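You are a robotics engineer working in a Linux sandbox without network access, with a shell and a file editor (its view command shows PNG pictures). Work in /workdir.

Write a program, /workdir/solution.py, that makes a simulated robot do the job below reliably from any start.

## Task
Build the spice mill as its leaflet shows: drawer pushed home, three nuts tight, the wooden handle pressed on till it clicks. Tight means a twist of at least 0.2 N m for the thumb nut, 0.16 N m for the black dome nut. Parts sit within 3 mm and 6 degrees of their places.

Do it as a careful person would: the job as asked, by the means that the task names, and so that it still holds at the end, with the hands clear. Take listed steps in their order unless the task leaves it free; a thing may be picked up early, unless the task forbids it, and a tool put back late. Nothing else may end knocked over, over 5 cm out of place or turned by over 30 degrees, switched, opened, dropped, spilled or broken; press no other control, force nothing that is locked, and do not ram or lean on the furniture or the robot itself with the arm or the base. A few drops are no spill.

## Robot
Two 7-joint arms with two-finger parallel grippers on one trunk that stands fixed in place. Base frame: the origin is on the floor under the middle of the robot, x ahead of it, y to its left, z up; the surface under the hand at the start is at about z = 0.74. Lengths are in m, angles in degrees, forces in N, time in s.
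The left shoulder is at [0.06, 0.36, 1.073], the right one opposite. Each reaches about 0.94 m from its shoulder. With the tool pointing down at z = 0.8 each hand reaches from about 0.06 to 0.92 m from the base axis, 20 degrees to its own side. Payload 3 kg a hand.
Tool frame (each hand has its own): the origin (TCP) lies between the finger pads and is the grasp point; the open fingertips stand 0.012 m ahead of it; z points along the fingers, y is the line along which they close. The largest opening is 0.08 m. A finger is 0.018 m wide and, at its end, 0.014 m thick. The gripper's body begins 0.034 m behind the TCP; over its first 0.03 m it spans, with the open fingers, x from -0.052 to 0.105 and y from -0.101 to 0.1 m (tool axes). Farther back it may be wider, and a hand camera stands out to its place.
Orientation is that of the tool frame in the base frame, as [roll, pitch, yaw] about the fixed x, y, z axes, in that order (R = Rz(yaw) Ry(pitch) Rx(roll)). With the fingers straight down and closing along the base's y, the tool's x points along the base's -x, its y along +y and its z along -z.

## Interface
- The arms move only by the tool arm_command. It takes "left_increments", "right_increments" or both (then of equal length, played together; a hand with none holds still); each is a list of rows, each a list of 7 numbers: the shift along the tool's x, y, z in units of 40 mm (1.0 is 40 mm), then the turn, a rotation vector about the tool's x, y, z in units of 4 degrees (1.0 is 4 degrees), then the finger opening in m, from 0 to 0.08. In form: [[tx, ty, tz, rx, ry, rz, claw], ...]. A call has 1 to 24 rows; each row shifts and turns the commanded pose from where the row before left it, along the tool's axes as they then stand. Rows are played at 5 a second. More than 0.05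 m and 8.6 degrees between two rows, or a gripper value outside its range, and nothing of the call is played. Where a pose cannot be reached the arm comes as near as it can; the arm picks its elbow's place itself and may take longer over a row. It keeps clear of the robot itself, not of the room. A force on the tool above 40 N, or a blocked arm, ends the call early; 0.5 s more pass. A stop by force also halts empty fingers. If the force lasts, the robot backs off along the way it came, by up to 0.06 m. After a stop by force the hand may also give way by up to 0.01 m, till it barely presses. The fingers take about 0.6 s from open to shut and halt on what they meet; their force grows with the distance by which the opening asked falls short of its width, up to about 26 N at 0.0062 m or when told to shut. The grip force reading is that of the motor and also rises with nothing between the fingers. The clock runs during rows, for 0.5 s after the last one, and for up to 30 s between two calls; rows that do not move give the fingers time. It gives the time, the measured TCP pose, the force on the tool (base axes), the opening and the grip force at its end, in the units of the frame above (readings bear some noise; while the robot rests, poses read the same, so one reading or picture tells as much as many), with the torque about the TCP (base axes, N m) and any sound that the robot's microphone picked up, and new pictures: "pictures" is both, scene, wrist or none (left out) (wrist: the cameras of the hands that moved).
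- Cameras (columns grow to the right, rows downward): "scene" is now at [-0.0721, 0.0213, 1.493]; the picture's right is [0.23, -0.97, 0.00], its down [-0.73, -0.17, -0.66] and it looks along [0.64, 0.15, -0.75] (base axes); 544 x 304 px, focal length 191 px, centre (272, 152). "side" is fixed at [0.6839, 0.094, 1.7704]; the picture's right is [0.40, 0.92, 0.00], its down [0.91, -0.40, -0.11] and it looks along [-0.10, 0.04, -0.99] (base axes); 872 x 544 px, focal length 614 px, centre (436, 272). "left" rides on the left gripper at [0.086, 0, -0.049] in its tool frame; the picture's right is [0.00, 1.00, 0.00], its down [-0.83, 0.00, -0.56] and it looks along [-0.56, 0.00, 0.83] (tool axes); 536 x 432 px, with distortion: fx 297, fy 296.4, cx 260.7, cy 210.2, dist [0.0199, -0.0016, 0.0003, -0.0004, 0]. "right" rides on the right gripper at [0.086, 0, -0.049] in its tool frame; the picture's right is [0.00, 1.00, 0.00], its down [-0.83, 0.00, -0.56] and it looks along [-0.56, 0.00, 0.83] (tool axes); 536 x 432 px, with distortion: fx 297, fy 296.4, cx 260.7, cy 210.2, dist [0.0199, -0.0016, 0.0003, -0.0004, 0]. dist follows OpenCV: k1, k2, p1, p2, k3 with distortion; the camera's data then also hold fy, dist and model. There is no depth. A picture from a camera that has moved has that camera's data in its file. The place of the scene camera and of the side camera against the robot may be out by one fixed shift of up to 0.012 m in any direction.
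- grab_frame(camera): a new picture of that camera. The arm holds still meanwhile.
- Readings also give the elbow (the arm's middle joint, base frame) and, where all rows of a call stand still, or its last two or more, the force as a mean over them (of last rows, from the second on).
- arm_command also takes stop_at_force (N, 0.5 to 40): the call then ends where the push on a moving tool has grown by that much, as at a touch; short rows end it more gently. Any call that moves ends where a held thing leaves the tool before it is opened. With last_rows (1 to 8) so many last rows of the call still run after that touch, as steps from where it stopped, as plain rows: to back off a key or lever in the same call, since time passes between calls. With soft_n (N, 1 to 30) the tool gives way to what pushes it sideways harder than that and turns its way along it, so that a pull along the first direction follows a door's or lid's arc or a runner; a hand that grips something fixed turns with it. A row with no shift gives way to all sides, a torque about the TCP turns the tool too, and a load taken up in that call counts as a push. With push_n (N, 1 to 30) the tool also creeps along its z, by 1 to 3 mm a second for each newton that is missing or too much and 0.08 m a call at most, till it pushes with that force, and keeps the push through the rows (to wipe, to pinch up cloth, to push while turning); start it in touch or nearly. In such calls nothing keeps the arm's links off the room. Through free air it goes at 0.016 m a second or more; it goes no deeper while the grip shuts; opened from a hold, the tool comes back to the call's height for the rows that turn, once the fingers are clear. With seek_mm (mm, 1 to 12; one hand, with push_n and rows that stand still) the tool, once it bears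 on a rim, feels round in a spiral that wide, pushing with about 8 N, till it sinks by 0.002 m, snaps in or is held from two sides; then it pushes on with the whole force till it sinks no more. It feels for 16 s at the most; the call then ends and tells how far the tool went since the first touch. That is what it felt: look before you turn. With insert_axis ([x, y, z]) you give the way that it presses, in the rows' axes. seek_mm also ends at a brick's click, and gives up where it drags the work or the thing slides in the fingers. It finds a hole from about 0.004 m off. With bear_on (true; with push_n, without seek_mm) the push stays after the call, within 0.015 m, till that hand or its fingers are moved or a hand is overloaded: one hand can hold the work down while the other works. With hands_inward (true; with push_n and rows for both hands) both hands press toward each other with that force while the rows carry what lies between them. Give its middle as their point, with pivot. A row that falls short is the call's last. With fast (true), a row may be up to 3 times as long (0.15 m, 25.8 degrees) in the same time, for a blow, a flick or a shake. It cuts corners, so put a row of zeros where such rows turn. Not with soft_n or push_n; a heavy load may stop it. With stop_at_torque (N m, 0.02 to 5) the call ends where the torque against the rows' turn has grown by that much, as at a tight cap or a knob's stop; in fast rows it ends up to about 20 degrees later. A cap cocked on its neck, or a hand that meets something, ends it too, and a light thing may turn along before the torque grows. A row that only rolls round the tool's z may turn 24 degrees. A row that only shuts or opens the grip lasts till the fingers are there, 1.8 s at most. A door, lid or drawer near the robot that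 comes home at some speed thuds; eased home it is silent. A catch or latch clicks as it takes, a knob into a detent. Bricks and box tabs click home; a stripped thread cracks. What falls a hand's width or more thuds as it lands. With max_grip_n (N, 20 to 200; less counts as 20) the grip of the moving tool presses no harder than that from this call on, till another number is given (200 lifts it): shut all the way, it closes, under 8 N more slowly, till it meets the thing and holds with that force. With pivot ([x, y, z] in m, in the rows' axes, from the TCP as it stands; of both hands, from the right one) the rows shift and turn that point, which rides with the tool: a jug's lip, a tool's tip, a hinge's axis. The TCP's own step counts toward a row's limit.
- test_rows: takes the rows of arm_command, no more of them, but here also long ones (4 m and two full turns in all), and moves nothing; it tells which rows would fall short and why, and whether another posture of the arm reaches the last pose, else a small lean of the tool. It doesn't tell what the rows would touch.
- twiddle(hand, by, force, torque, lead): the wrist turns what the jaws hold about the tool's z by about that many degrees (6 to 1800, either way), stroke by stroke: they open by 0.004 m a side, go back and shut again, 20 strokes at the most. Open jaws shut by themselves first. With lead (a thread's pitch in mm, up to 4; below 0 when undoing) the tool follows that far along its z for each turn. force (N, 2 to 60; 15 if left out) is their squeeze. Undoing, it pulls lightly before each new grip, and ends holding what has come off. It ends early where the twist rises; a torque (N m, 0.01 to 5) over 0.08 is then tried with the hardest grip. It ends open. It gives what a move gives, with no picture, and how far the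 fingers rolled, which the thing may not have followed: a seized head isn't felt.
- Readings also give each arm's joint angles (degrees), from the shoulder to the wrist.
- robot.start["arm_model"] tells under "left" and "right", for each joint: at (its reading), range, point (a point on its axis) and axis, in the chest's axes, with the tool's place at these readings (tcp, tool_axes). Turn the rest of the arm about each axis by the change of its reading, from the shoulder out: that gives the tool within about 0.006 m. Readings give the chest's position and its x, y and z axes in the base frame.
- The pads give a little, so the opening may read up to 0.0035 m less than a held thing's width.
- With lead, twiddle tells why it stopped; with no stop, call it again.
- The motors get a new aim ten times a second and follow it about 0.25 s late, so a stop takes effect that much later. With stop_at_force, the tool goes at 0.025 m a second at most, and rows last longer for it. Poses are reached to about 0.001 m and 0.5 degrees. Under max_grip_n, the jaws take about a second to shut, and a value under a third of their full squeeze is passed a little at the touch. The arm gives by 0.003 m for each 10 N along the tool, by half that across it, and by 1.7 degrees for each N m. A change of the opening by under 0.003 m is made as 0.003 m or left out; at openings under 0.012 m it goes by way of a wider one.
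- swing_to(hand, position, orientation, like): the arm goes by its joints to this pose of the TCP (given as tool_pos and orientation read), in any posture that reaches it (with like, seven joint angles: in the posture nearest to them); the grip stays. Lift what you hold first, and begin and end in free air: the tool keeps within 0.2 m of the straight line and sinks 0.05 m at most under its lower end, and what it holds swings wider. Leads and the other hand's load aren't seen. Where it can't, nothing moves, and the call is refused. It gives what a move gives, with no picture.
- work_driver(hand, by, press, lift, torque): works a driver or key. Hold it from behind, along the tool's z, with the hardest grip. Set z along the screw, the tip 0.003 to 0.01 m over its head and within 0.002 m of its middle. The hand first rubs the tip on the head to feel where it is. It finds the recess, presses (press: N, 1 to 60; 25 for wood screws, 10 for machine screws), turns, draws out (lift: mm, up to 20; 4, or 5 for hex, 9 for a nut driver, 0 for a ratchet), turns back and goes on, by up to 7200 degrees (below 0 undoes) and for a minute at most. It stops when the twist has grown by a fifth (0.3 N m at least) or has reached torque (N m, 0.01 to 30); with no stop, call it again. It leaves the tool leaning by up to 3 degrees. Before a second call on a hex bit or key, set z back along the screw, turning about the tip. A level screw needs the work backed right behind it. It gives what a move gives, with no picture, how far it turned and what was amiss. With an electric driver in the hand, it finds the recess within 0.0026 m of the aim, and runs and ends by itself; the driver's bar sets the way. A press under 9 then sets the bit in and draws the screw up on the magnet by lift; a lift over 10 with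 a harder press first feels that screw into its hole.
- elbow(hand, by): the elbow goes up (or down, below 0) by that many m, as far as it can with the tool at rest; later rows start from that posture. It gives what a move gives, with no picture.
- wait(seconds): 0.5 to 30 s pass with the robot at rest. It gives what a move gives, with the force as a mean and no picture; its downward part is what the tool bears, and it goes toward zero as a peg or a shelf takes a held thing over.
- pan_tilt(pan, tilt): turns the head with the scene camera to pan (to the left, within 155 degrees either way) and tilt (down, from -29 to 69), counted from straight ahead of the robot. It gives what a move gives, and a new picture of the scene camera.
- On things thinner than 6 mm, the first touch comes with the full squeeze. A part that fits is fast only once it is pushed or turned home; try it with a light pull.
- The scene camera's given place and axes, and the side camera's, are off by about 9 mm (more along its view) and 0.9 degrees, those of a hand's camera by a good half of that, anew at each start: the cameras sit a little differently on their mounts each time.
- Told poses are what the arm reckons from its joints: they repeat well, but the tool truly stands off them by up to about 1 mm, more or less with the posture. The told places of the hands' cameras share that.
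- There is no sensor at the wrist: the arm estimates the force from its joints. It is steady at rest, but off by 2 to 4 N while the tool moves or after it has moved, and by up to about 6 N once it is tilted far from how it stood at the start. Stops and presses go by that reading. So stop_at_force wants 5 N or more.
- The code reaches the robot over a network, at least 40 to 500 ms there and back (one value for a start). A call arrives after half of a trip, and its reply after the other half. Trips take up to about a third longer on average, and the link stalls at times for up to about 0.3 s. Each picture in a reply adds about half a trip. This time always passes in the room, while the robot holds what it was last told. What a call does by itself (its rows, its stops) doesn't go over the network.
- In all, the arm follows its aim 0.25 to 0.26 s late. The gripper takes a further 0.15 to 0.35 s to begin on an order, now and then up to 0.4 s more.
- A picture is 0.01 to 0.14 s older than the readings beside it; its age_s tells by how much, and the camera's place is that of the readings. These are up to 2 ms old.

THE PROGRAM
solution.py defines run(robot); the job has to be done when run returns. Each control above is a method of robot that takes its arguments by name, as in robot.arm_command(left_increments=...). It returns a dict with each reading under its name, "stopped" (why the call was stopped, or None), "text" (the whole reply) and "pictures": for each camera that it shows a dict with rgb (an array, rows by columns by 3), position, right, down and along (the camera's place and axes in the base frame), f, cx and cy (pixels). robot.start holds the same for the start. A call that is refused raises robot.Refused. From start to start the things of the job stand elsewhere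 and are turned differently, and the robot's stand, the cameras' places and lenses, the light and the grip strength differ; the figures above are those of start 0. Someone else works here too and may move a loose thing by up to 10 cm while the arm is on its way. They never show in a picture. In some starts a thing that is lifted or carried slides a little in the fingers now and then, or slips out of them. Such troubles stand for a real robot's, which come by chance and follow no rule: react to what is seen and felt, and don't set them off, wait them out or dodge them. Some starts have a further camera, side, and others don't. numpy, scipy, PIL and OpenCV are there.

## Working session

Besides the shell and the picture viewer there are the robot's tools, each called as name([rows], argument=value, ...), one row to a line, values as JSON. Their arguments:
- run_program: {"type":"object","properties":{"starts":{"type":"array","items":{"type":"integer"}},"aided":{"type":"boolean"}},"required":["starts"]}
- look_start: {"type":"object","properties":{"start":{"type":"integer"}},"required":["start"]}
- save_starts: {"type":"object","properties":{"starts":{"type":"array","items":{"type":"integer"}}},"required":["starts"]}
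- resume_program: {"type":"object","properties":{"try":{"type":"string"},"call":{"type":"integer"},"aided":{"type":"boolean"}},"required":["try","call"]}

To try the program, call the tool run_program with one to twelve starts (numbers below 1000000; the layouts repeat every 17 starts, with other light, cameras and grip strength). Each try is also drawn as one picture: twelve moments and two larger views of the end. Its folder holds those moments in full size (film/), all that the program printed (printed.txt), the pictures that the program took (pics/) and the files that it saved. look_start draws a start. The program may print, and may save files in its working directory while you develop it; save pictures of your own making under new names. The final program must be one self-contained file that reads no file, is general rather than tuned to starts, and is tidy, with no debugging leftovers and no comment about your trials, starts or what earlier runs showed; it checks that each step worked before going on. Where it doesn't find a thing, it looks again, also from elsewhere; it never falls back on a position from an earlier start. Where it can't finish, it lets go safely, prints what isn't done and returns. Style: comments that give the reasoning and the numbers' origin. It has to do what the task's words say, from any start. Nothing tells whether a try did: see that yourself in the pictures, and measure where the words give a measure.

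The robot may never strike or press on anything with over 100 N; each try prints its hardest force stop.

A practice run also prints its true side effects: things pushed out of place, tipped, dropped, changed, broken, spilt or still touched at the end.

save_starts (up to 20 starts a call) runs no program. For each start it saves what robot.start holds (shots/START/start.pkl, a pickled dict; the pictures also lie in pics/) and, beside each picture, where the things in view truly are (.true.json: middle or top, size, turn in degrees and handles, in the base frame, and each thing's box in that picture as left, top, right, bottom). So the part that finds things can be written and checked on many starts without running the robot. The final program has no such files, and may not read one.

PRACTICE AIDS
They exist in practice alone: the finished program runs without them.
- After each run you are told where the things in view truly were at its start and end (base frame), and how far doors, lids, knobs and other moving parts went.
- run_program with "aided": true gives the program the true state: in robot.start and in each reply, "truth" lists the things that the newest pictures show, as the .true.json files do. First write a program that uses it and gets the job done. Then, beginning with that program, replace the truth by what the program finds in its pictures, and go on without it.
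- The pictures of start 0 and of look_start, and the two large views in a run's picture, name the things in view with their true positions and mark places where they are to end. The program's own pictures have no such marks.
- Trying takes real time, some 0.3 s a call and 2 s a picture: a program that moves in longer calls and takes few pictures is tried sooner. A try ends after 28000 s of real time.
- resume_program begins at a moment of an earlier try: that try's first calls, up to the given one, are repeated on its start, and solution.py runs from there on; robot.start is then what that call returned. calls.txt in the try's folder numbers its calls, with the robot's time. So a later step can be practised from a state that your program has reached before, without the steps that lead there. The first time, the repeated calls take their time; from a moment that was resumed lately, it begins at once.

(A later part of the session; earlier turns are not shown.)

```bash
cd /workdir && cat src/h_plan.py src/i_job.py dev/lib.py dev/p1.py dev/mk2.sh dev/t17.py
```

```text
# ---------------------------------------------------------------------------
# Planning: which hand takes a thing how, and where there is room for it.
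# ---------------------------------------------------------------------------

HOVER = mm(z=-75)   # from this far back the camera looks straight at the grasp point
HEADINGS = np.arange(0, 360, 15)
MIDDLE = np.array([0.5, 0.03, TABLE])   # where both arms reach easily

# The case is lifted from inside its recess, with the palm slanting between the posts.
CASE_GRASPS = [Grasp(fingertips(57.5, spin=spin), 15) for spin in (40, 140, 220, 320)]
CASE_POINTS = CASE.edges[:, :3]


def drawer_path(case):
    step = STEPS[0]
    return np.vstack([apply(case @ shift(*share * step.back) @ step.leave, DRAWER.edges[::3, :3]) for share in (0, 0.5, 1.2)])


class Planner:
    def __init__(self, robot):
        self.arms = [Arm(robot, side) for side in ("left", "right")]
        self.things = []   # what lies about
        self.mill = []     # the case and the parts that sit on it
        # Till the table has been seen, the arms keep high and hardly wider than they stand at first.
        width = max(0.52, *(np.abs(arm.bulk(arm.joints)[:, 1]).max() + 0.06 for arm in self.arms)) + 0.04
        wide = np.abs(GRID.points(*np.indices(GRID.shape))[..., 1]) > width
        self.table, self.scenery = None, np.where(wide, 2, CEILING - 0.02).astype(np.float32)
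        self.failures, self.dice = 0, np.random.default_rng(0)

    @property
    def case(self):
        return self.mill[0].pose

    def others(self, *things):
        return [thing for thing in self.things + self.mill if thing not in things]

    def other_arm(self, arm):
        return self.arms[arm is self.arms[0]]

    def relief(self, *without):
        """After a failure, chance has a say in the costs, so that another way is tried."""
        return Relief(np.maximum(self.scenery, heights(self.others(*without), GRID)), self.arms,
                      lambda: self.failures * self.dice.random())

    @staticmethod
    def to_part(relief, arm, part, grasp):
        tools = part.pose @ part.kind.turns @ grasp.pose
        return cheapest(relief.way(arm, [tool @ HOVER, tool], grasp.opening) for tool in tools)

    @staticmethod
    def to_goal(relief, arm, goals, grasp, back, wiggle=()):
        """The way in with the part, and out again without it.  `goals` are poses of the part with a cost each."""
        ways = []
        for goal, cost in goals:
            tool = goal @ grasp.pose
            entry = shift(*back + 12 * MM * unit(back)) @ tool
            turned = [goal @ rz(share * max(wiggle)) @ grasp.pose for share in (0.9, 0, -0.9, 0) if wiggle]
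            ways.append(relief.way(arm, [entry, tool, *turned, tool @ HOVER], grasp.opening, cost, tool))
        return cheapest(ways)

    def transfer(self, part, goals, back, wiggle=(), without=()):
        """The cheapest grasp in which one hand can both take the part and bring it to a goal, with the way to the part."""
        relief, best = self.relief(part, *without), (np.inf, None)
        if not relief.clears(skin_toward(part, part.middle + [0, 0, 9])[0], 0, -4):
            return None   # something lies on it
        for grasp, arm in product(part.kind.grasps, self.arms):
            there = grasp.cost < best[0] and self.to_part(relief, arm, part, grasp)
            on = there and grasp.cost + there.cost < best[0] and self.to_goal(relief, arm, goals, grasp, back, wiggle)
            if on and grasp.cost + there.cost + on.cost < best[0]:
                best = grasp.cost + there.cost + on.cost, (grasp, there)
        return best[1]

    def goals(self, step):
        """The poses in which a part may be left on the mill, and the way back from them."""
        turns = [(turn, 0) for turn in step.kind.turns]
        if step.kind.name == "crank":
            turns = [(rz(heading), cost) for heading, cost in self.crank_headings()]
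        return [(self.case @ step.leave @ turn, cost) for turn, cost in turns], self.case[:3, :3] @ step.back

    def spare_goals(self, part):
        """Poses for a part on the roomiest patch of table that both hands reach."""
        room = cv2.distanceTransform(np.uint8(self.table & (self.relief().top == 0)), cv2.DIST_L2, 5) * GRID.cell
        points = GRID.points(*np.indices(GRID.shape))
        merit = np.minimum(room, part.shape.radius + 0.05) - 0.6 * norm(points - MIDDLE, axis=2) ** 2
        spot = points[np.unravel_index(np.argmax(merit), GRID.shape)]
        return [(shift(*spot) @ rz(heading) @ part.kind.rests[0], 0) for heading in HEADINGS], np.array([0, 0, 0.01])

    def to_nut(self, relief, nut, arms, hand=True):
        """Straight down onto a nut whose underside ends at this pose, with room to spin the hand."""
        grasp = KINDS["nut"].grasps[0]
        tools = nut @ rz(HEADINGS) @ grasp.pose
        if relief.tightness(tools[::2], grasp.opening) == np.inf:
            return None
        return cheapest(relief.way(arm, [tool @ HOVER, tool], grasp.opening, hand=hand) for arm in arms for tool in tools[::2])

    def to_fork(self, relief, crank):
        """One hand's way to hold the crank's end between its fingers, lying level under the other, which turns the dome nut."""
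        pairs = []
        for arm, lean in product(self.arms, (80, 70)):
            tool = crank @ mm(83.5, 0, 7) @ ry(lean) @ rz(180) @ DOWN @ mm(z=-7)
            fork = relief.way(arm, [mm(z=20) @ tool @ mm(z=-60), tool @ mm(z=-30), tool], 0.02, (80 - lean) / 20)
            if fork:
                other = self.other_arm(arm)
                parked, relief.rivals[other] = relief.rivals[other], arm.bulk(arm.follow(fork.joints, tool))
                turn = self.to_nut(relief, crank @ mm(z=10), [other], hand=False)
                relief.rivals[other] = parked
                pairs += [(fork.cost + turn.cost, fork, turn)] if turn else []
        return min(pairs, key=lambda pair: pair[0], default=None)

    def crank_headings(self, enough=24):
        """Where the crank may point while the dome nut is tightened, the nearer to the drawer's end the better."""
        relief, found = self.relief(*(thing for thing in self.things if thing.kind.grasps and thing.name != "handle")), []
        for heading in sorted(wrap(HEADINGS), key=abs):
            pair = len(found) < enough and self.to_fork(relief, self.case @ mm(z=133) @ rz(heading))
            found += [(heading, pair[0] + abs(heading) / 60)] if pair else []
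        return found

    def to_knob(self, relief, x):
        """The way for shut fingers to push the drawer's knob from x mm before the case's middle till it is home."""
        ways = []
        for arm, (lean, spin, lead) in product(self.arms, ((-20, 180, 12.6), (-12, 180, 11.3), (35, 0, 14.3))):
            start, end = (self.case @ fingertips(20, lean, at + lead, spin) for at in (x + 8, 93))
            ways.append(relief.way(arm, [start @ HOVER, start, end], 0, lean > 0))
        return cheapest(ways)

    def suits(self, drawer):
        """Whether the mill can be built where the case now is."""
        path = drawer_path(self.case)
        if not self.relief(drawer, self.mill[0]).clears(path, 8, 4):
            return False
        relief = self.relief(drawer)
        return bool(self.to_knob(relief, 143) and self.transfer(drawer, *self.goals(STEPS[0]))
                    and all(self.to_nut(relief, self.case @ mm(x, 0, 113), [arm]) for x in (64, -64) for arm in self.arms)
                    and len(self.crank_headings(3)) == 3)

    def case_move(self, drawer):
        """A grasp of the case, the way to it, and the case's poses on its short, low way to a place that suits."""
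        case, start = self.mill[0], self.case
        around, free, tried = self.relief(case), self.relief(case, drawer), []
        places = np.array([shift(x, y, TABLE) @ rz(heading) for x, y, heading in
                           product(np.arange(0.38, 0.68, 0.015), np.arange(-0.12, 0.26, 0.015), HEADINGS)])
        foot = CASE_POINTS[CASE_POINTS[:, 2] == 0]
        places = places[self.table[GRID.index(apply(places, foot))].all(1)]
        places = places[around.clears(apply(places, np.vstack([foot, CASE.skin[::40, :3] * [1, 1, 0]])), 12, -1)]
        places = places[free.clears(apply(places, drawer_path(np.eye(4))[::5]), 10, 4)]
        turns = wrap(np.degrees(np.arctan2(places[:, 1, 0], places[:, 0, 0])) - yaw_of(start))
        costs = (norm(places[:, :3, 3] - start[:3, 3], axis=1) + 2 * norm(places[:, :3, 3] - MIDDLE, axis=1)) / 0.1 + np.abs(turns) / 60
        for k in np.argsort(costs):
            goal = places[k]
            if any(apart(goal, T) < 0.04 and angle_of(inv(goal) @ T) < 20 for T in tried) or len(tried) > 60:
                continue
            tried.append(goal)
            case.pose = goal
            suits, case.pose = self.suits(drawer), start
            if not suits:
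                continue
            path = np.array([between(start, goal, share) for share in np.linspace(0, 1, 25)])
            swept = apply(path, np.vstack([foot, CASE.skin[::40, :3]]))
            path = shift(z=around.grown(6)[GRID.index(swept)].max() + 10 * MM) @ path[::4]
            way = cheapest(around.way(arm, [start @ grasp.pose @ HOVER, *(np.array([start, *path, goal]) @ grasp.pose)], 0.016,
                                      tool=start @ grasp.pose) for arm in self.arms for grasp in CASE_GRASPS)
            if way:
                return Grasp(inv(start) @ way.tool, 15), way, [*path, goal]
        raise Trouble("there is no place for the case with room for the drawer")
# ---------------------------------------------------------------------------
# Looking and handling.
# ---------------------------------------------------------------------------

# The left camera's x and y, how far it looks up from straight down, and where to; the right one mirrors it.
SURVEY = [(0.34, 0.31, 8, 15), (0.44, 0.31, 12, 25), (0.52, 0.31, 26, 80), (0.56, 0.31, 14, 25), (0.65, 0.31, 28, 55),
          (0.65, 0.28, 34, 5), (0.63, 0.15, 40, 0), (0.63, 0.11, 26, -45), (0.55, 0.11, 18, -90), (0.46, 0.11, 18, -125),
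          (0.42, 0.13, 15, -60)]
# Sideways offsets to try when a part meets a rim: holes here take a part from about 1.5 mm off.
NUDGES = [(0, 0)] + [(r * np.cos(a), r * np.sin(a)) for r, n in ((1.5, 6), (3, 10)) for a in np.arange(n) * 2 * np.pi / n]


class Hands(Planner):
    def travel(self, arm, joints, goal):
        body = [PALM_POINTS, finger_points(arm.opening)]
        if arm.load:
            body.append(apply(inv(arm.grasp.pose), arm.load.shape.edges[:, :3]))
        route = self.relief().route(arm, joints, goal, np.vstack(body))
        if not route:
            if goal is arm.park or apart(arm.tool, arm.park) < 0.01:
                raise Trouble(f"the {arm.side} arm finds no clear way")
            self.park(arm)
            return self.travel(arm, joints, goal)
        start, posture, end = route
        if apart(start, arm.tool) > MM:
            arm.move(start)
        arm.exit = None
        arm.swing(posture, end)
        if apart(end, goal) > MM:
            arm.swing(joints, goal)

    def park(self, arm):
        if apart(arm.tool, arm.park) > 0.01:
            self.travel(arm, arm.park_joints, arm.park)

    def go(self, way, alone=True):
        if not way:
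            raise Trouble("no hand has room to get there")
        if alone:
            self.park(self.other_arm(way.arm))
        self.travel(way.arm, way.joints, way.hover)
        if not way.arm.load:
            way.arm.grip(way.opening)
        return way.arm

    def scan(self):
        """Pictures of the whole table by both hand cameras, from other places after each failure."""
        views, aside = [], 0.02 * np.sin(2.4 * self.failures)
        for arm in self.arms:
            self.park(self.other_arm(arm))
            own, relief = [], self.relief()
            for x, y, lean, heading in SURVEY:
                camera = shift(x + aside, y * arm.outward, 1.11) @ rz(heading * arm.outward + 500 * aside) @ ry(-lean)
                way = relief.way(arm, [camera @ DOWN @ rz(90) @ inv(CAMERA)], 0.08)
                if way:
                    own.append(self.go(way).look())
            if arm.cast is None:
                calibrate(arm, own)
            views += own
        return views

    def measure(self, things, views, doubt):
        """Fits things to the views as one; returns whether the first of them is borne out there."""
        before = [thing.pose for thing in things]
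        fit(things, views, doubt, self.others(*things))
        seen = evidence(things[0], views, self.others(things[0])) > CONVINCING
        for thing, T in zip(things, before):
            thing.pose = thing.pose if seen else T
        return seen

    def survey(self):
        """Keeps what is still where it was, finds what is not, and maps the rest."""
        views = self.scan()
        finder = Finder(views, (0.2, -0.4), (1, 0.7))
        self.things = [thing for thing in self.things if self.measure([thing], nearest_views(views, thing), thing.kind.doubt)]
        if not (self.mill and self.measure(self.mill, nearest_views(views, self.mill[0]), KINDS["case"].doubt)):
            self.find_mill(finder)
        for kind in KINDS.values():
            for _ in range(kind.count - sum(thing.kind is kind for thing in self.others())):
                self.things += filter(None, [finder.find(kind, self.others())])
        self.table, self.scenery = scenery(views, self.others())

    def find_mill(self, finder):
        case = finder.find(KINDS["case"], self.things)
        if not case:
            raise Trouble("the case is not in sight")
        if len(self.mill) > 1:   # it was moved with the drawer in, and is taken not to have been turned about
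            facing = case.pose[:3, 0] @ self.case[:3, 0]
        else:
            facing = openness(case, finder.views)
        if not facing:
            raise Trouble("the case's open end is not in sight")
        case.pose = case.pose @ rz(0 if facing > 0 else 180)
        self.mill = [case] + [Thing(part.kind, case.pose @ inv(self.case) @ part.pose) for part in self.mill[1:]]

    def measure_mill(self, views, *held):
        self.things += held   # what the hand holds hides a piece of the mill
        seen = self.measure(self.mill, views, (2, 2, 0, 0, 0, 1.5))
        self.things = [thing for thing in self.things if thing not in held]
        if not seen:
            raise Trouble("the mill is not where it was")

    def take(self, part, grasp, way):
        """Looks at the part from close by, grips it and checks the grip by its width."""
        arm, held = self.go(way), inv(part.pose) @ way.tool
        if not self.measure([part], [arm.look()], np.where(np.isin(np.arange(6), (0, 1, 5)), 1.5, 0.3) * part.kind.doubt):
            raise Trouble(f"the {part.name} is not where it was")
        tool = part.pose @ held
        arm.exit = tool @ HOVER
        arm.move(tool @ mm(z=-40))
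        if arm.feel(tool, 3 * MM, 8) > 2.5 * MM and arm.feel(tool, 2 * MM, 10) > 2.5 * MM:
            raise Trouble(f"the fingers met something on their way to the {part.name}")
        if abs(arm.grip(0) - grasp.width + MM) > 2.5 * MM:
            raise Trouble(f"the fingers did not close on the {part.name}")
        self.things.remove(part)
        arm.load, arm.grasp, arm.exit = part, grasp, None
        arm.move(mm(z=20) @ arm.tool, 6 * MM)
        return arm

    def let_go(self, arm):
        """Opens the fingers a little and draws them back along themselves."""
        part, arm.load = arm.load, None
        self.things.append(part)
        arm.exit = arm.tool @ HOVER
        arm.grip(arm.grasp.opening)
        arm.move(arm.exit)

    def set_down(self, arm):
        """Puts what the hand holds on a roomy patch of table."""
        part, (goals, back) = arm.load, self.spare_goals(arm.load)
        way = self.to_goal(self.relief(), arm, goals, arm.grasp, back)
        self.go(way)
        arm.feel(mm(z=-1) @ way.tool)
        part.pose = way.tool @ inv(arm.grasp.pose)
        self.let_go(arm)
        if not self.measure([part], [arm.look()], (3, 3, 0, 0, 0, part.kind.doubt[5])):
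            raise Trouble(f"the {part.name} is not where it was put")

    def set_aside(self, part):
        plan = self.transfer(part, *self.spare_goals(part))
        if plan:
            self.set_down(self.take(part, *plan))
        return bool(plan)

    def fetch(self, step):
        """Takes a part of the step's kind.  One that no hand can bring straight to the mill
        is first put down where both reach it, and what is in the way is set aside."""
        for _ in range(4):
            parts = [thing for thing in self.things if thing.kind is step.kind]
            goals, back = self.goals(step)
            for part in parts:
                plan = self.transfer(part, goals, back, step.wiggle)
                if plan:
                    return self.take(part, *plan)
            if not parts:
                # Only the crank is long and light enough to lie on a small part and hide it.
                any(self.set_aside(thing) for thing in self.things if thing.name == "crank" and thing.middle[2] > TABLE + 14 * MM)
                raise Trouble(f"no {step.kind.name} is in sight")
            near = sorted((thing for thing in self.things if thing.kind.grasps), key=lambda thing: apart(thing.pose, parts[0].pose))
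            if not any(self.set_aside(thing) for thing in near[:4] if thing is parts[0]
                       or self.transfer(parts[0], *self.spare_goals(parts[0]), without=[thing])):
                break
        raise Trouble(f"no hand can get at the {step.kind.name}")

    def insert(self, arm, step):
        """Brings the held part to the mill, sees where both are, and feels the part in."""
        part, (goals, back) = arm.load, self.goals(step)
        way = self.to_goal(self.relief(), arm, goals, arm.grasp, back, step.wiggle)
        if not way:
            raise Trouble(f"there is no room to fit the {part.name}")
        goal = inv(self.case) @ way.tool @ inv(arm.grasp.pose)
        self.go(way)
        view = arm.look()
        part.pose = arm.tool @ inv(arm.grasp.pose)
        self.measure_mill([view], part)
        # The pads fix the part along their closing line; it can only have slid or turned between them.
        fit([part], [view], (1, 0.3, 1, 0.3, 2, 0.3), self.mill, arm.tool[:3, :3])
        held, goal = inv(part.pose) @ arm.tool, self.case @ goal
        inward = -unit(back)
        arm.exit = shift(*back - 6 * MM * inward) @ goal @ held
        side = np.array([np.cross(inward, self.case[:3, 1]), self.case[:3, 1]])
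        nudges, wiggles, nudge, wiggle, gap = list(NUDGES), list(step.wiggle), np.zeros(2), 0, norm(back) + 2 * MM
        while True:
            aim = shift(*MM * nudge @ side) @ goal @ rz(wiggle) @ held
            arm.move(shift(*-(gap + 3 * MM) * inward) @ aim, 4 * MM)
            arm.feel(shift(*1.5 * MM * inward) @ aim)
            gap = (aim[:3, 3] - arm.tool[:3, 3]) @ inward
            if gap < 3 * MM:
                break
            arm.move(shift(*-3 * MM * inward) @ arm.tool, 4 * MM)
            if wiggles and gap < norm(back) - 5 * MM:
                wiggle = wiggles.pop(0)
            elif nudges:
                nudge, wiggle = np.array(nudges.pop(0)), 0
            else:
                raise Trouble(f"the {part.name} does not go on")
        if abs(wiggle) > 3:   # the spindle turns with the crank
            arm.rows([mm(z=0.5) @ goal @ rz(angle) @ held for angle in np.linspace(wiggle, 0, 11)])
        part.pose = goal
        self.let_go(arm)
import glob,json,time,sys,os,pickle
from u import ld,montage,truth,start,offset
for f in sorted(glob.glob('/workdir/src/*.py')):
    if os.path.basename(f)[0] in globals().get('ONLY','abcdefgh'): exec(compile(open(f).read(),f,'exec'))
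RUNS={int(r.split('start')[1]):r for r in sorted(glob.glob('/workdir/runs/02[013]_*'))+open('/workdir/cache/runs.txt').read().split()}
class FA:
    def __init__(s,side): s.side=side; s.mount=np.eye(4); s.opening=.08; s.wood=np.zeros(3)
def pic(f):
    p=json.load(open(f[:-4]+'.json')); p['rgb']=cv2.imread(f)[...,::-1].copy(); return p
def survey(s,cal=True):
    out={}
    for h in('left','right'):
        a=FA(h); fn=f'/workdir/cache/mount_{s}_{h}.npy'
        if cal and os.path.exists(fn): a.mount=np.load(fn)
        out[h]=(a,[View(pic(f),a) for f in sorted(glob.glob(RUNS[s]+f'/pics/*_{h}.png'))[1:12]])
        a.cast=np.median([v.log[::4,::4,1:] for v in out[h][1]],(0,1,2))
    return out
VERB=False
class Th:
    def __init__(s,name,shape,pose): s.name,s.shape,s.pose=name,shape,pose
SH={'mill case':CASE,'mill drawer':DRAWER,'grinding ring':RING,'mill spindle':SPINDLE,'copper hopper':HOPPER,'bridge bar':BAR,'nylon washer':WASHER,'steel collar':COLLAR,'red crank':CRANK,'thumb nut':NUT,'black dome nut':DOME,'wooden crank handle':HANDLE,'mill parts rest':REST,'spindle holder':HOLDER}
def truths(s):
    out=[]
    for t in truth(s):
        if t['name'] in SH:
            sh=SH[t['name']]; out.append(Th(t['name'],sh,shift(*t['centre'])@rz(t['yaw'])@shift(*-sh.middle))); out[-1].t=t
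    return out
def overlay(v,things,others=(),size=300,gain=1.5):
    o=Outline(things,v,others)
    if len(o.points)<3: return np.zeros((size,size,3),np.uint8)
    uv=v.project(o.points); c=(uv.min(0)+uv.max(0))/2; S=size/(np.ptp(uv,axis=0).max()*1.1+14)
    M=np.array([[S,0,size/2-S*c[0]],[0,S,size/2-S*c[1]]]); im=np.clip(cv2.warpAffine(v.rgb,M,(size,size),flags=cv2.INTER_CUBIC)*gain,0,255).astype(np.uint8)
    for p in uv@M[:,:2].T+M[:,2]: cv2.circle(im,tuple(np.round(p*16).astype(int)),12,(0,255,255),-1,shift=4)
    return im
def nearest(V,t,n=4):
    c=apply(t.pose,t.shape.middle[None]); return sorted([v for v in V if v.shows(c)[0]],key=lambda v:norm(v.eye-c[0]))[:n]
NM={'case':'mill case','drawer':'mill drawer','ring':'grinding ring','spindle':'mill spindle','hopper':'copper hopper','bar':'bridge bar','washer':'nylon washer','collar':'steel collar','crank':'red crank','nut':'thumb nut','dome':'black dome nut','handle':'wooden crank handle','rest':'mill parts rest','holder':'spindle holder'}
def off(s,t):
    d=[norm(np.array(x['centre'])-t.middle)*1e3 for x in truth(s) if x['name']==NM[t.name]]; return min(d) if d else -1
def found(s): return [Thing(KINDS[n],T) for n,T in ld(f'/workdir/cache/found{s}.pkl')]
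exec(open('lib.py').read())
class FR:
    Refused=KeyError
    def __init__(s,k): s.start=start(k)
def setup(s):
    P=Planner(FR(s)); T=found(s); V=[v for a,vs in survey(s).values() for v in vs]
    if openness(T[0],V)<0: T[0].pose=T[0].pose@rz(180)
    P.mill,P.things=T[:1],T[1:]; P.table,P.scenery=scenery(V,T)
    return P
def goto(P,arm,w,body=None):
    if body is None: body=np.vstack([PALM_POINTS,finger_points(w.opening)])
    r=P.relief().route(arm,w.joints,w.hover,body)
    txt='NOROUTE' if r is None else f'{(r[0][2,3]-arm.tool[2,3])*100:.0f}/{(r[2][2,3]-w.hover[2,3])*100:.0f}'
    at(arm,w.joints,w.hover); return txt
def at(arm,q,T): arm.reading=dict(arm.reading); arm.reading[arm.side+'_joint angles']=list(q); arm.tool=T
def why(P,p,goals,back,wig):
    R=P.relief(p); out=f'top{int(R.clears(skin_toward(p, p.middle + [0, 0, 9])[0], 0, -4))}'
    n=np.zeros(6,int)
    for g in p.kind.grasps:
        for T in p.pose@p.kind.turns@g.pose:
            path=np.array([T,T@mm(z=-25),T@mm(z=-50),T@HOVER]); ti=R.clears(apply(path,finger_points(g.opening)).reshape(-1,3),2,.3); pa=R.clears(apply(path,PALM_POINTS).reshape(-1,3),4,2.5)
            n[0]+=1; n[1]+=ti; n[2]+=pa; n[3]+=ti and pa
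            if ti and pa:
                n[4]+=any(len(a.postures(T)) and len(a.postures(T@HOVER)) for a in P.arms); n[5]+=any(bool(R.way(a,[T@HOVER,T],g.opening)) for a in P.arms)
    return f'{p.pose[:3,3].round(3)} {out} all/tips/palm/both/ik/way {n} seat {sum(bool(P.to_goal(R,a,goals,g,back,wig)) for g in p.kind.grasps for a in P.arms)}'
if __name__=='__main__':
  for s in [int(a) for a in sys.argv[1:]] or sorted(RUNS):
    P=setup(s); t0=time.time()
    for a in P.arms: at(a,a.park_joints,a.park)
    dr=[t for t in P.things if t.name=='drawer'][0]
    out=f'{s}: case {P.case[:2,3].round(2)} {yaw_of(P.case):.0f} '
    if not P.suits(dr):
        try:
            g,w,path=P.case_move(dr); P.mill[0].pose=path[-1]; out+=f'-> {P.case[:2,3].round(2)} {yaw_of(P.case):.0f} lift {(path[0][2,3]-TABLE)*1e3:.0f} {w.arm.side} '
        except Trouble as e: out+=str(e)
    out+=f'({time.time()-t0:.0f}s)\n   '
    for st in STEPS:
        parts=[t for t in P.things if t.kind is st.kind]
        if not parts: out+=f' {st.kind.name}:missing'; continue
        p=parts[0]; goals,back=P.goals(st); r=P.transfer(p,goals,back,st.wiggle)
        if r is None:
            out+=f' {p.name}:NONE(stage {bool(P.transfer(p,*P.spare_goals(p)))})'; print('     ?',s,p.name,why(P,p,goals,back,st.wiggle)); P.things.remove(p); p.pose=P.case@st.seat
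        else:
            g,w=r; a=w.arm; o=P.other_arm(a); at(o,o.park_joints,o.park); r1=goto(P,a,w); P.things.remove(p)
            at(a,a.follow(w.joints,w.tool),w.tool)
            w2=P.to_goal(P.relief(),a,goals,g,back,st.wiggle)
            r2=goto(P,a,w2,np.vstack([PALM_POINTS,finger_points(g.width),apply(inv(g.pose),p.shape.edges[:,:3])]))
            p.pose=w2.tool@inv(g.pose)@inv(st.leave)@st.seat
            out+=f' {p.name}:{a.side[0]} {tilt_of(g.pose@DOWN):.0f}° {w.cost:.1f}+{w2.cost:.1f} [{r1} {r2}]'
            if p.name=='crank': out+=f' az{yaw_of(inv(P.case)@p.pose):.0f}'; p.pose=P.case@st.seat
        P.mill.append(p)
    print(out,f'({time.time()-t0:.0f}s)',flush=True)
#!/bin/sh
cd /workdir; for f in src/*.py; do cat $f; echo; echo; done > solution.py; for f in "$@"; do cat dev/$f >> solution.py; done
def run(robot):
    H=Hands(robot); V=H.scan()
    print(len(V),[(a.side,np.round(np.mean(a.cameras,0)*1e3,1).tolist()) for a in H.arms])
```

```bash
cd /workdir/dev && cat v7.py v15.py u.py; ls ../cache; cat ../cache/runs.txt; time python p1.py 2 11
```

```text
exec(open('lib.py').read())
for s in [int(a) for a in sys.argv[1:]] or sorted(RUNS):
    S=survey(s); out=''
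    for h,(a,vs) in S.items():
        old=a.mount; a.mount=np.eye(4); calibrate(a,vs); d=inv(old)@a.mount; out+=f' {h} {norm(d[:3,3])*1e3:.1f}mm {angle_of(d):.2f}'
        np.save(f'/workdir/cache/mount_{s}_{h}.npy',a.mount)
    V=[v for a,vs in S.values() for v in vs]; t0=time.time(); F=Finder(V,(.22,-.35),(1.,.7)); taken=[]
    for k in KINDS.values():
        for n in range(k.count):
            t=F.find(k,taken)
            if t: taken.append(t); out+=f' {k.name[:3]} {off(s,t):.1f}'
            else: out+=f' {k.name} NONE'
    print(s,round(time.time()-t0),out); pickle.dump([(t.name,t.pose) for t in taken],open(f'/workdir/cache/found{s}.pkl','wb'))
exec(open('lib.py').read())
ims=[]
for s in [int(a) for a in sys.argv[1:]]:
    V=[v for a,vs in survey(s).values() for v in vs]; T=found(s); t0=time.time(); R=scenery(V,T); top=R[1]; print(s,round(time.time()-t0,1),end='; ')
    pickle.dump(R,open(f'/workdir/cache/top{s}.pkl','wb'))
    h=np.maximum(top,heights(T,GRID))
    im=cv2.applyColorMap(np.uint8(np.clip(h/.3,0,1)*255),cv2.COLORMAP_TURBO)[...,::-1].copy(); im[h==0]=255
    im=im[::-1,::-1].copy(); cv2.putText(im,str(s),(5,20),0,.7,(0,0,0),2); ims.append(im)
montage(ims,'../pics/maps.png',2)
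import numpy as np, pickle, cv2, json
def ray(pic,u,v):
    x=(u-pic['cx'])/pic['f']; y=(v-pic['cy'])/pic.get('fy',pic['f'])
    if 'dist' in pic:
        K=np.array([[pic['f'],0,pic['cx']],[0,pic['fy'],pic['cy']],[0,0,1]])
        x,y=cv2.undistortPoints(np.array([[[u,v]]],float),K,np.array(pic['dist'],float)).ravel()
    return np.array(pic['right'])*x+np.array(pic['down'])*y+np.array(pic['along'])
def onz(pic,u,v,z):
    d=ray(pic,u,v); p=np.array(pic['position']); return p+d*(z-p[2])/d[2]
def start(s): return pickle.load(open(f'/workdir/shots/{s}/start.pkl','rb'))
def montage(ims, path, cols=3, gain=1.0):
    h=max(i.shape[0] for i in ims); w=max(i.shape[1] for i in ims)
    rows=(len(ims)+cols-1)//cols
    M=np.zeros((rows*h,cols*w,3),np.uint8)
    for k,i in enumerate(ims):
        if i.ndim==2: i=np.dstack([i]*3)
        M[(k//cols)*h:(k//cols)*h+i.shape[0],(k%cols)*w:(k%cols)*w+i.shape[1]]=np.clip(i*float(gain),0,255)
    cv2.imwrite(path,M[...,::-1])
def ld(p): return pickle.load(open(p,'rb'))
def truth(s): return json.load(open(f'/workdir/shots/{s}/pics/000_side.true.json'))['things']
def offset(s):
    b=[t for t in truth(s) if t['name']=='brass post']; b=max(b,key=lambda t:t['centre'][1])
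    return np.array(b['centre'][:2])-[0.5,-0.319]
found0.pkl
found10.pkl
found11.pkl
found14.pkl
found15.pkl
found16.pkl
found2.pkl
found3.pkl
found7.pkl
found9.pkl
mount_0_left.npy
mount_0_right.npy
mount_10_left.npy
mount_10_right.npy
mount_11_left.npy
mount_11_right.npy
mount_14_left.npy
mount_14_right.npy
mount_15_left.npy
mount_15_right.npy
mount_16_left.npy
mount_16_right.npy
mount_2_left.npy
mount_2_right.npy
mount_3_left.npy
mount_3_right.npy
mount_7_left.npy
mount_7_right.npy
mount_9_left.npy
mount_9_right.npy
runs.txt
top0.pkl
top10.pkl
top11.pkl
top14.pkl
top15.pkl
top16.pkl
top2.pkl
top3.pkl
top7.pkl
top9.pkl
2: case [0.48 0.23] -69 -> [0.53 0.08] -75 lift 10 left (1s)
    drawer:l 20° 3.2+3.2 [0/3 8/12] ring:l 0° 0.1+0.6 [3/3 5/5] spindle:l 0° 0.0+0.1 [3/0 5/3] hopper:l 36° 0.2+0.4 [3/0 3/3] bar:l 15° 2.2+0.2 [0/0 8/3] nut:l 15° 0.8+0.1 [5/0 8/8] nut:l 0° 0.0+0.2 [3/0 3/3] washer:r 0° 2.3+0.3 [12/12 3/3] collar:l 0° 0.3+0.2 [0/0 3/3] crank:r 0° 0.4+1.6 [0/0 3/3] az15 dome:l 50° 3.2+0.3 [0/12 NOROUTE] handle:l 52° 0.0+1.1 [3/0 3/3] (12s)
     ? 11 handle [0.604 0.083 0.749] top1 all/tips/palm/both/ik/way [144   4   0   0   0   0] seat 12
11: case [0.55 0.23] 20 -> [0.52 0.2 ] 0 lift 10 left (1s)
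    drawer:l 20° 1.4+3.3 [0/0 8/12] ring:r 0° 0.7+0.8 [0/5 12/12] spindle:l 15° 2.3+0.2 [0/0 5/3] hopper:l 36° 0.7+0.2 [3/3 3/3] bar:l 15° 0.3+0.2 [0/0 3/3] nut:l 0° 0.1+0.1 [0/0 3/3] nut:l 15° 2.5+0.3 [0/3 23/8] washer:l 0° 1.7+0.3 [3/0 3/5] collar:l 0° 0.2+0.2 [5/0 8/3] crank:l 0° 0.4+2.4 [3/0 3/3] az45 dome:l 0° 0.7+0.2 [3/0 3/3] handle:NONE(stage False) (11s)
real	0m31.547s
user	0m39.853s
sys	0m0.630s
```

```bash
cd /workdir/dev && for f in h1.py t5.py t8.py t9.py t12.py t13.py t14.py t15.py t16.py; do echo "## $f"; cat $f; done; grep -h -i -o "stopped[^.]*\.\|The fingers rolled[^.]*\." ../runs/01[0145]_start4/printed.txt | sort | uniq -c | head -20
```

```text
## h1.py
TRU={}
def show(b,*names,cam='side'):
    r=b.r.grab_frame(camera=cam)
    for t in r['truth']:
        TRU.setdefault(t['name'],t); 
        if t['name']!='thumb nut': TRU[t['name']]=t
    C=P('mill case')
    for t in r['truth']:
        if t['name'] in names: print('   TRUE',t['name'],t['centre'],t['yaw'],t['tilt'],'in case',np.round(apply(inv(C),np.array([t['centre']]))[0]*1e3,1))
    return r
def P(name):
    t=TRU[name]; return shift(*t['centre'][:2],t['foot_top_z'][0])@rz(t['yaw'])
def mm(x=0,y=0,z=0): return shift(x/1e3,y/1e3,z/1e3)
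def pick(b,h,G,w,up=.06,lift=.12):
    b.swing(h,shift(z=up+.05)@G); b.grip(h,w); b.line(h,G@shift(z=-.02)); b.line(h,G,step=.006,hold=2,stop_at_force=8); b.grip(h,0); b.line(h,shift(z=lift)@G)
def still(b,h,n=1,**kw):
    b.last=L=b.r.arm_command(**{h+'_increments':[[0]*6+[b.claw[h]]]*n},**kw)
    print('still',L[h+'_tool_pos'],L[h+'_contact_force'],L[h+'_ft_torque'],L[h+'_gripper_width'],L['stopped'],'|',extra(L))
def extra(L):
    return ' / '.join(l for l in L['text'].split('\n') if not l.startswith(('left_','right_','chest','head','t:','left joints','right joints','stops so far')))[:400]
_line=B2.line
def line(s,h,T,claw=None,step=.02,ang=6,hold=0,**kw):
    A=s.T(h); n=int(max(1,np.ceil(norm(T[:3,3]-A[:3,3])/step),np.ceil(angle_of(inv(A)@T)/ang)))
    if claw is not None: s.claw[h]=claw
    Q=[between(A,T,i/n) for i in range(n+1)]+[T]*hold
    rows=[list((inv(a)@b)[:3,3]/.04)+list(np.degrees(rotvec(inv(a)@b))/4)+[s.claw[h]] for a,b in zip(Q,Q[1:])]
    for i in range(0,len(rows),24):
        s.last=s.r.arm_command(**{h+'_increments':rows[i:i+24]},**kw)
        if s.last['stopped']: break
    E=s.T(h)[:3,3]-T[:3,3]; L=s.last
    if kw or L['stopped']: print('line',np.round(E*1e3,1),L[h+'_contact_force'],L[h+'_ft_torque'],L[h+'_gripper_width'],'|',extra(L))
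    return L
B2.line=line
def swing(s,h,T):
    q=best(h,T)
    s.last=s.r.swing_to(hand=h,position=list(T[:3,3]),orientation=list(Rotation.from_matrix(T[:3,:3]).as_euler('xyz',degrees=True)),like=list(q))
    if s.last['stopped']: print('swing',s.last['stopped'])
B2.swing=swing
PARK={'left':shift(.35,.38,1.15)@DOWN,'right':shift(.35,-.4,1.15)@DOWN}
def tw(b,h,**kw):
    b.last=L=b.r.twiddle(hand=h,**kw); b.claw[h]=L[h+'_gripper_width']
    print('twiddle',kw,L['t'],L[h+'_tool_pos'],L[h+'_orientation'],L[h+'_gripper_width'],'|',extra(L))
class Spy:
    def __init__(s,r): s.r=r; s.start=r.start; s.seen=set(r.start); s.n=0
    def __getattr__(s,k):
        def f(**kw):
            L=getattr(s.r,k)(**kw); s.n+=1
            for key in L:
                if key not in s.seen and not key.startswith('stopped'): print('NEWKEY',s.n,k,key,L[key] if key!='truth' else ''); s.seen.add(key)
            for l in L['text'].split('\n'):
                if any(w in l for w in('click','sound','heard','thud','crack')): print('SOUND',s.n,k,l)
            return L
        return f
## t5.py
def run(robot):
    b=B2(robot); show(b)
    for t in robot.start['truth']: TRU[t['name']]=t
    b.swing('left',PARK['left'])
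    h='right'; C=P('mill case'); D=P('mill drawer')
    g=mm(30,0,29)@ry(20)@rz(180)@DOWN
    print('DRAWER'); pick(b,h,D@g,.075)
    show(b,'mill drawer')
    b.swing(h,C@mm(155,0,70)@g); b.line(h,C@mm(155,0,13)@g,hold=2); b.shot(h,'dr0'); show(b,'mill drawer')
    b.line(h,C@mm(75,0,13)@g,step=.005,stop_at_force=8,hold=1); show(b,'mill drawer','mill case')
    b.grip(h,.075); b.line(h,C@mm(130,0,50)@g); b.grip(h,0)
    p=mm(0,0,33)@ry(20)@rz(180)@DOWN
    b.line(h,C@mm(165,0,0)@p,hold=1)
    for f in (6,12):
        b.line(h,C@mm(90,0,0)@p,step=.004,stop_at_force=f); show(b,'mill drawer','mill case')
    b.line(h,C@mm(150,0,40)@p); b.shot(h,'dr1'); b.line(h,C@mm(150,0,150)@p)
    print('RING'); C=P('mill case'); R=P('grinding ring')
    g=mm(z=20)@DOWN
    pick(b,h,shift(*R[:3,3])@g,.07,lift=.16)
    G=shift(*C[:3,3])@rz(yaw_of(C)+140)@mm(z=58)@g
    b.swing(h,mm(z=90)@G); b.line(h,mm(z=12)@G,hold=2); b.shot(h,'ring0'); show(b,'grinding ring')
    b.line(h,mm(z=-4)@G,step=.002,stop_at_force=6,hold=1); show(b,'grinding ring')
    still(b,h,2,push_n=8,seek_mm=4); show(b,'grinding ring')
    b.grip(h,.06); b.line(h,mm(z=100)@G); show(b,'grinding ring','mill case'); b.shot(h,'ring1')
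    b.swing(h,PARK[h]); h='left'
    print('SPINDLE'); S=P('mill spindle')
    g=mm(z=92)@DOWN
    G=S@g; b.swing(h,mm(z=80)@G); b.grip(h,.04); b.line(h,mm(z=15)@G,hold=2); b.shot(h,'sp0'); b.line(h,G,hold=2); b.grip(h,0); b.line(h,mm(z=130)@G); show(b,'mill spindle')
    G=C@rz(90)@mm(z=53)@g
    b.swing(h,mm(z=80)@G); b.line(h,mm(z=32)@G,hold=2); b.shot(h,'sp1'); show(b,'mill spindle')
    b.line(h,mm(z=-4)@G,step=.003,stop_at_force=6,hold=1); show(b,'mill spindle')
    still(b,h,2,push_n=8,seek_mm=4); show(b,'mill spindle')
    b.grip(h,.04); b.line(h,mm(z=60)@G); show(b,'mill spindle','grinding ring','mill case'); b.shot(h,'sp2')
## t8.py
def run(robot):
    b=B2(robot); h='right'; b.claw[h]=.0413; b.claw['left']=.02; show(b)
    tw(b,h,by=1800,lead=1,torque=.25); show(b,'thumb nut','mill case'); b.shot(h,'tn2')
    b.line(h,mm(z=80)@b.T(h))
    C=P('mill case'); g=mm(z=13)@DOWN
    print('WASHER')
    pick(b,h,shift(.725,-.115,.754)@rz(9)@g,.045,lift=.19)
    G=shift(*(C@mm(0,0,113))[:3,3])@rz(-29)@g
    b.swing(h,mm(z=80)@G); b.line(h,mm(z=50)@G,hold=2); b.shot(h,'wa0'); show(b,'nylon washer')
    b.line(h,mm(z=14)@G,step=.002,stop_at_force=6,hold=1); show(b,'nylon washer'); b.shot(h,'wa1')
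    b.grip(h,.04); b.line(h,mm(z=80)@G); show(b,'nylon washer'); b.shot(h,'wa2')
    b.swing(h,PARK[h]); h='left'
    for n,p in (('dn',(.67,.402,.75)),('co',(.724,.455,.748))):
        b.swing(h,viewT(p,.17,50,10)); b.shot(h,n+'_a')
        b.swing(h,viewT(p,.15,15,10)); b.shot(h,n+'_b')
    for i,(az,zen) in enumerate(((-20,20),(20,45),(-60,45),(60,40))):
        b.swing(h,viewT((.702,.098,.753),.2,zen,az)); b.shot(h,f'hd{i}')
## t9.py
def run(robot):
    b=B2(robot); h='left'; b.claw[h]=.02; b.claw['right']=.04; b.swing(h,PARK[h]); show(b)
    C=P('mill case'); g=mm(z=17)@ry(-20)@DOWN
    print('COLLAR')
    pick(b,h,shift(.724,.455,.74)@rz(70)@g,.04,lift=.21); show(b,'steel collar')
    G=shift(*(C@mm(0,0,117))[:3,3])@rz(-29)@g
    b.swing(h,mm(z=80)@G); b.line(h,mm(z=45)@G,hold=2); b.shot(h,'co0'); show(b,'steel collar')
    b.line(h,mm(z=-3)@G,step=.003,stop_at_force=6,hold=1); show(b,'steel collar'); b.shot(h,'co1')
    b.grip(h,.04); b.line(h,mm(z=80)@G); show(b,'steel collar')
    b.swing(h,PARK[h]); h='right'
    print('CRANK'); K=P('red crank')@mm(-39.5); g=mm(z=14)@rz(180)@DOWN
    pick(b,h,K@g,.04,lift=.21); show(b,'red crank')
    G=C@mm(z=133)@g
    b.swing(h,mm(z=70)@G); b.line(h,mm(z=30)@G,hold=2); b.shot(h,'cr0'); show(b,'red crank')
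    b.line(h,mm(z=-3)@G,step=.002,stop_at_force=6,hold=1); show(b,'red crank','mill spindle'); b.shot(h,'cr1')
    for k in range(3):
        b.last=L=robot.arm_command(right_increments=[[0,0,0,0,0,-.25,0]]*6,push_n=4); print(L['right_tool_pos'],L['right_orientation'],L['right_contact_force'],extra(L)); show(b,'red crank','mill spindle')
    b.shot(h,'cr2')
## t12.py
def run(robot):
    b=B2(robot); h='left'; b.claw[h]=.04; b.claw['right']=.02; r=show(b); C=P('mill case'); print([t for t in r['truth'] if 'dome' in t['name']])
    def st(a,n):
        for k in range(n):
            b.last=L=robot.arm_command(left_increments=[[0,0,0,0,0,a/4,b.claw[h]]]+[[0]*6+[b.claw[h]]]*3)
            s=''
            if b.claw[h]==0 and k%2:
                show(b); s=[TRU[n]['yaw'] for n in('black dome nut','mill spindle','red crank')]
            print(a,L['left_orientation'][2],L['left_ft_torque'][2],L['left_gripper_width'],L['right_contact_force'],s,extra(L))
    st(3,2); st(-3,2); b.grip(h,0); st(2,14); st(-3,8)
## t13.py
def run(robot):
    b=B2(robot); h='left'; b.claw[h]=.04; b.claw['right']=.02; r=show(b); C=P('mill case')
    b.grip(h,0); b.line(h,b.T(h)@rz(-9),ang=3,hold=2); b.grip(h,.04); b.line(h,mm(z=70)@b.T(h)); b.swing(h,PARK[h]); show(b,'black dome nut','red crank','mill spindle')
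    h='right'; b.line(h,b.T(h)@mm(z=-80)); show(b,'black dome nut','red crank','mill spindle'); b.swing(h,PARK[h])
    H=shift(.6939,.1132,.7488)@rz(-60)@ry(77.55); g=mm(z=27)@ry(-52.55)@DOWN@mm(z=-2.5)
    print('HANDLE'); pick(b,h,H@g,.045,lift=.2); show(b,'wooden crank handle'); b.shot(h,'ha0')
    K=P('red crank'); K=shift(*K[:2,3],.74)@rz(yaw_of(K))@mm(44,0,137)
    G=shift(*K[:3,3])@rz(70)@g
    b.swing(h,mm(z=80)@G); b.line(h,mm(z=24)@G,hold=2); b.shot(h,'ha1'); show(b,'wooden crank handle','red crank')
    b.line(h,mm(z=-5)@G,step=.002,stop_at_force=6,hold=1); show(b,'wooden crank handle','red crank'); b.shot(h,'ha2')
    b.grip(h,.045); b.line(h,b.T(h)@mm(z=-50)); show(b,'wooden crank handle','red crank'); b.shot(h,'ha3')
    G=shift(*K[:3,3])@rz(-30)@mm(z=48)@DOWN
    b.line(h,mm(z=60)@b.T(h)); b.swing(h,mm(z=60)@G); b.grip(h,0); b.line(h,mm(z=20)@G)
    for f in (6,10,15,20,25):
        b.line(h,mm(z=-12)@G,step=.002,stop_at_force=f); show(b,'wooden crank handle','red crank')
        if 'click' in b.last['text']: break
        b.line(h,mm(z=15)@G)
    b.line(h,mm(z=40)@G); show(b,'wooden crank handle','red crank'); b.shot(h,'ha4')
## t14.py
def run(robot):
    robot=Spy(robot); b=B2(robot); h='right'; b.claw[h]=0; b.claw['left']=.04; r=show(b); C=P('mill case')
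    G=shift(.4443,-.0405,.74)@rz(-30)@mm(z=182)@DOWN
    b.line(h,mm(z=10)@G,hold=2)
    for f in (20,25,30):
        still(b,h,15,push_n=f); show(b,'wooden crank handle','red crank'); b.line(h,mm(z=10)@G);  show(b,'wooden crank handle')
    b.line(h,mm(z=-20)@G,step=.002,stop_at_force=33); show(b,'wooden crank handle','red crank')
    b.line(h,mm(z=20)@G); b.grip(h,.045); b.line(h,mm(z=-12)@G); b.grip(h,0)
    for k in range(8):
        b.line(h,mm(z=2)@b.T(h),step=.001,hold=3,pictures='none'); show(b,'wooden crank handle','red crank')
## t15.py
def run(robot):
    robot=Spy(robot); b=B2(robot); h='right'
    for t in robot.start['truth']: TRU[t['name']]=t
    b.swing('left',PARK['left']); C=P('mill case')
    G=C@rz(140)@mm(z=69)@DOWN
    b.swing(h,mm(z=100)@G); b.grip(h,0); b.line(h,mm(z=15)@G); b.line(h,mm(z=-3)@G,step=.002,stop_at_force=6); b.line(h,mm(z=.7)@b.T(h),hold=1); b.grip(h,.08); b.shot(h,'in0')
    G=b.T(h)
    for z in (4,10,30):
        b.line(h,mm(z=z)@G,step=.003,hold=3,pictures='none'); show(b,'mill case')
    b.shot(h,'in1')
    b.line(h,mm(-60,40,30)@G@rz(-60),step=.01,ang=5,hold=2,pictures='none'); show(b,'mill case')
    b.line(h,mm(-60,40,-2)@G@rz(-60),step=.003,hold=2,stop_at_force=20); show(b,'mill case')
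    b.grip(h,0); b.line(h,mm(z=80)@b.T(h)); show(b,'mill case')
## t16.py
CAMERA = mm(86, 0, -49) @ ry(-34.1)
def view_pose(eye, lean, heading):
    return shift(*eye) @ rz(heading) @ ry(-lean) @ DOWN @ inv(CAMERA)
SURVEY=[(.34,.31,8,15),(.44,.31,12,25),(.54,.31,14,25),(.65,.31,22,15),(.63,.13,24,-45),(.55,.11,18,-90),(.46,.11,18,-125),(.42,.13,15,-60)]
def run(robot):
    arms=[Arm(robot,s) for s in('left','right')]
    def go(a,T):
        q=a.postures(T); q=q[np.argmin(a.strain(q)+((q-a.joints)**2).sum(1)/100**2)]; a.swing(q,T)
    park=lambda a: go(a,shift(.3,.36*a.outward,1.15)@DOWN)
    park(arms[1])
    for a in arms:
        for x,y,l,h in SURVEY:
            go(a,view_pose((x,y*a.outward,1.11),l,h*a.outward)); robot.grab_frame(camera=a.side)
        park(a)
```

```bash
cd /workdir && cat runs/014_start4/printed.txt | cut -c1-330 | tail -30; ls runs/023_start2; head -c 900 runs/023_start2/calls.txt
```

```text
   TRUE red crank [0.469, -0.003, 0.884] -122.0 1 in case [ 38.6  -0.8 144. ]
   TRUE black dome nut [0.49, 0.03, 0.9] 152.0 0 in case [ -0.5   0.9 160. ]
[-4.2, 3.6, 3.3] [0.4438, -0.0482, 0.8806]
twiddle {'by': 1080, 'lead': 1, 'torque': 0.25} 680.1 [0.4892, 0.0302, 0.9024] [-179.8, -0.2, -79.2] 0.0398 | fingers rolled: 1070.0 / strokes: 7
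   TRUE mill spindle [0.489, 0.03, 0.843] -41.0 0 in case [  0.   0. 103.]
   TRUE red crank [0.469, -0.003, 0.884] -122.0 0 in case [ 38.6  -0.8 144. ]
   TRUE black dome nut [0.489, 0.03, 0.897] 178.0 0 in case [  0.   0. 157.]
[-3.1, 4.0, 3.8] [0.4437, -0.0481, 0.8808]
twiddle {'by': 1080, 'lead': 1, 'torque': 0.25} 745.5 [0.489, 0.03, 0.899] [-179.4, -0.1, -79.5] 0.0394 | fingers rolled: 900.0 / strokes: 6
   TRUE mill spindle [0.489, 0.03, 0.843] -42.0 0 in case [  0.   0. 103.]
   TRUE red crank [0.469, -0.003, 0.884] -123.0 0 in case [ 38.6  -0.8 144. ]
   TRUE black dome nut [0.489, 0.03, 0.895] 8.0 0 in case [  0.   0. 155.]
[-3.4, 3.4, 3.2] [0.4437, -0.0481, 0.8808]
twiddle {'by': 1080, 'lead': 1, 'torque': 0.25} 772.9 [0.4886, 0.0304, 0.8979] [-179.9, -0.4, -23.7] 0.0404 | fingers rolled: 135.0 / strokes: 3 / stopped: the twist at the wrist rose to the torque asked for
   TRUE mill spindle [0.49, 0.03, 0.843] -40.0 0 in case [ -0.5   0.9 103. ]
   TRUE red crank [0.469, -0.003, 0.883] -123.0 1 in case [ 38.6  -0.8 143. ]
   TRUE black dome nut [0.49, 0.03, 0.894] -150.0 0 in case [ -0.5   0.9 154. ]
[-3.1, 5.1, 2.7] [0.4437, -0.0481, 0.8807]
twiddle {'by': 20, 'lead': 1, 'torque': 0.16} 789.3 [0.4886, 0.0305, 0.8982] [-179.7, -0.5, -46.3] 0.0398 | fingers rolled: 20.0 / strokes: 2
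   TRUE red crank [0.469, -0.003, 0.884] -122.0 0 in case [ 38.6  -0.8 144. ]
   TRUE black dome nut [0.489, 0.03, 0.894] -151.0 0 in case [  0.   0. 154.]
twiddle {'by': 20, 'lead': 1, 'torque': 0.2} 803.6 [0.489, 0.0304, 0.8981] [-179.8, -0.5, -54.1] 0.0391 | fingers rolled: 2.0 / strokes: 2 / stopped: the twist at the wrist rose to the torque asked for
   TRUE red crank [0.469, -0.003, 0.883] -122.0 1 in case [ 38.6  -0.8 143. ]
   TRUE black dome nut [0.489, 0.03, 0.894] -154.0 0 in case [  0.   0. 154.]
twiddle {'by': 20, 'lead': 1, 'torque': 0.25} 811.0 [0.4893, 0.03, 0.8982] [-179.8, -0.6, -74.0] 0.0393 | fingers rolled: 20.0 / strokes: 1
   TRUE red crank [0.469, -0.003, 0.884] -122.0 0 in case [ 38.6  -0.8 144. ]
   TRUE black dome nut [0.489, 0.03, 0.894] -156.0 0 in case [  0.   0. 154.]
twiddle {'by': 20, 'lead': 1, 'torque': 0.3} 825.5 [0.49, 0.0302, 0.898] [179.9, -0.7, -38.9] 0.0394 | fingers rolled: 20.0 / strokes: 1
   TRUE red crank [0.469, -0.003, 0.884] -123.0 0 in case [ 38.6  -0.8 144. ]
   TRUE black dome nut [0.49, 0.03, 0.894] -156.0 0 in case [ -0.5   0.9 154. ]
calls.txt
film
film.png
pics
printed.txt
solution.py
1 3.3 s swing_to
2 4.9 s swing_to
3 5.0 s grab_frame
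4 6.6 s swing_to
5 6.8 s grab_frame
6 8.9 s swing_to
7 9.1 s grab_frame
8 11.2 s swing_to
9 11.3 s grab_frame
10 13.0 s swing_to
11 13.2 s grab_frame
12 15.1 s swing_to
13 15.3 s grab_frame
14 16.8 s swing_to
15 17.0 s grab_frame
16 19.0 s swing_to
17 19.1 s grab_frame
18 21.1 s swing_to
19 21.2 s grab_frame
20 23.1 s swing_to
21 23.3 s grab_frame
22 25.5 s swing_to
23 25.7 s grab_frame
24 33.1 s swing_to
25 35.2 s swing_to
26 35.4 s grab_frame
27 36.8 s swing_to
28 37.0 s grab_frame
29 39.1 s swing_to
30 39.3 s grab_frame
31 41.4 s swing_to
32 41.5 s grab_frame
33 43.2 s swing_to
34 43.4 s grab_frame
35 45.3 s swing_to
36 45.5 s grab_frame
37 46.8 s swing_to
38 47.0 s grab_frame
39 49.0 s swing_to
40 49.2 s grab_frame
41 51.1 s swing_to
42 51.3 s grab_frame
43 53.1 s swing_to
44 53.3 s grab_frame
45 55.5 s swing_to
46 55.7 s grab_fram
```

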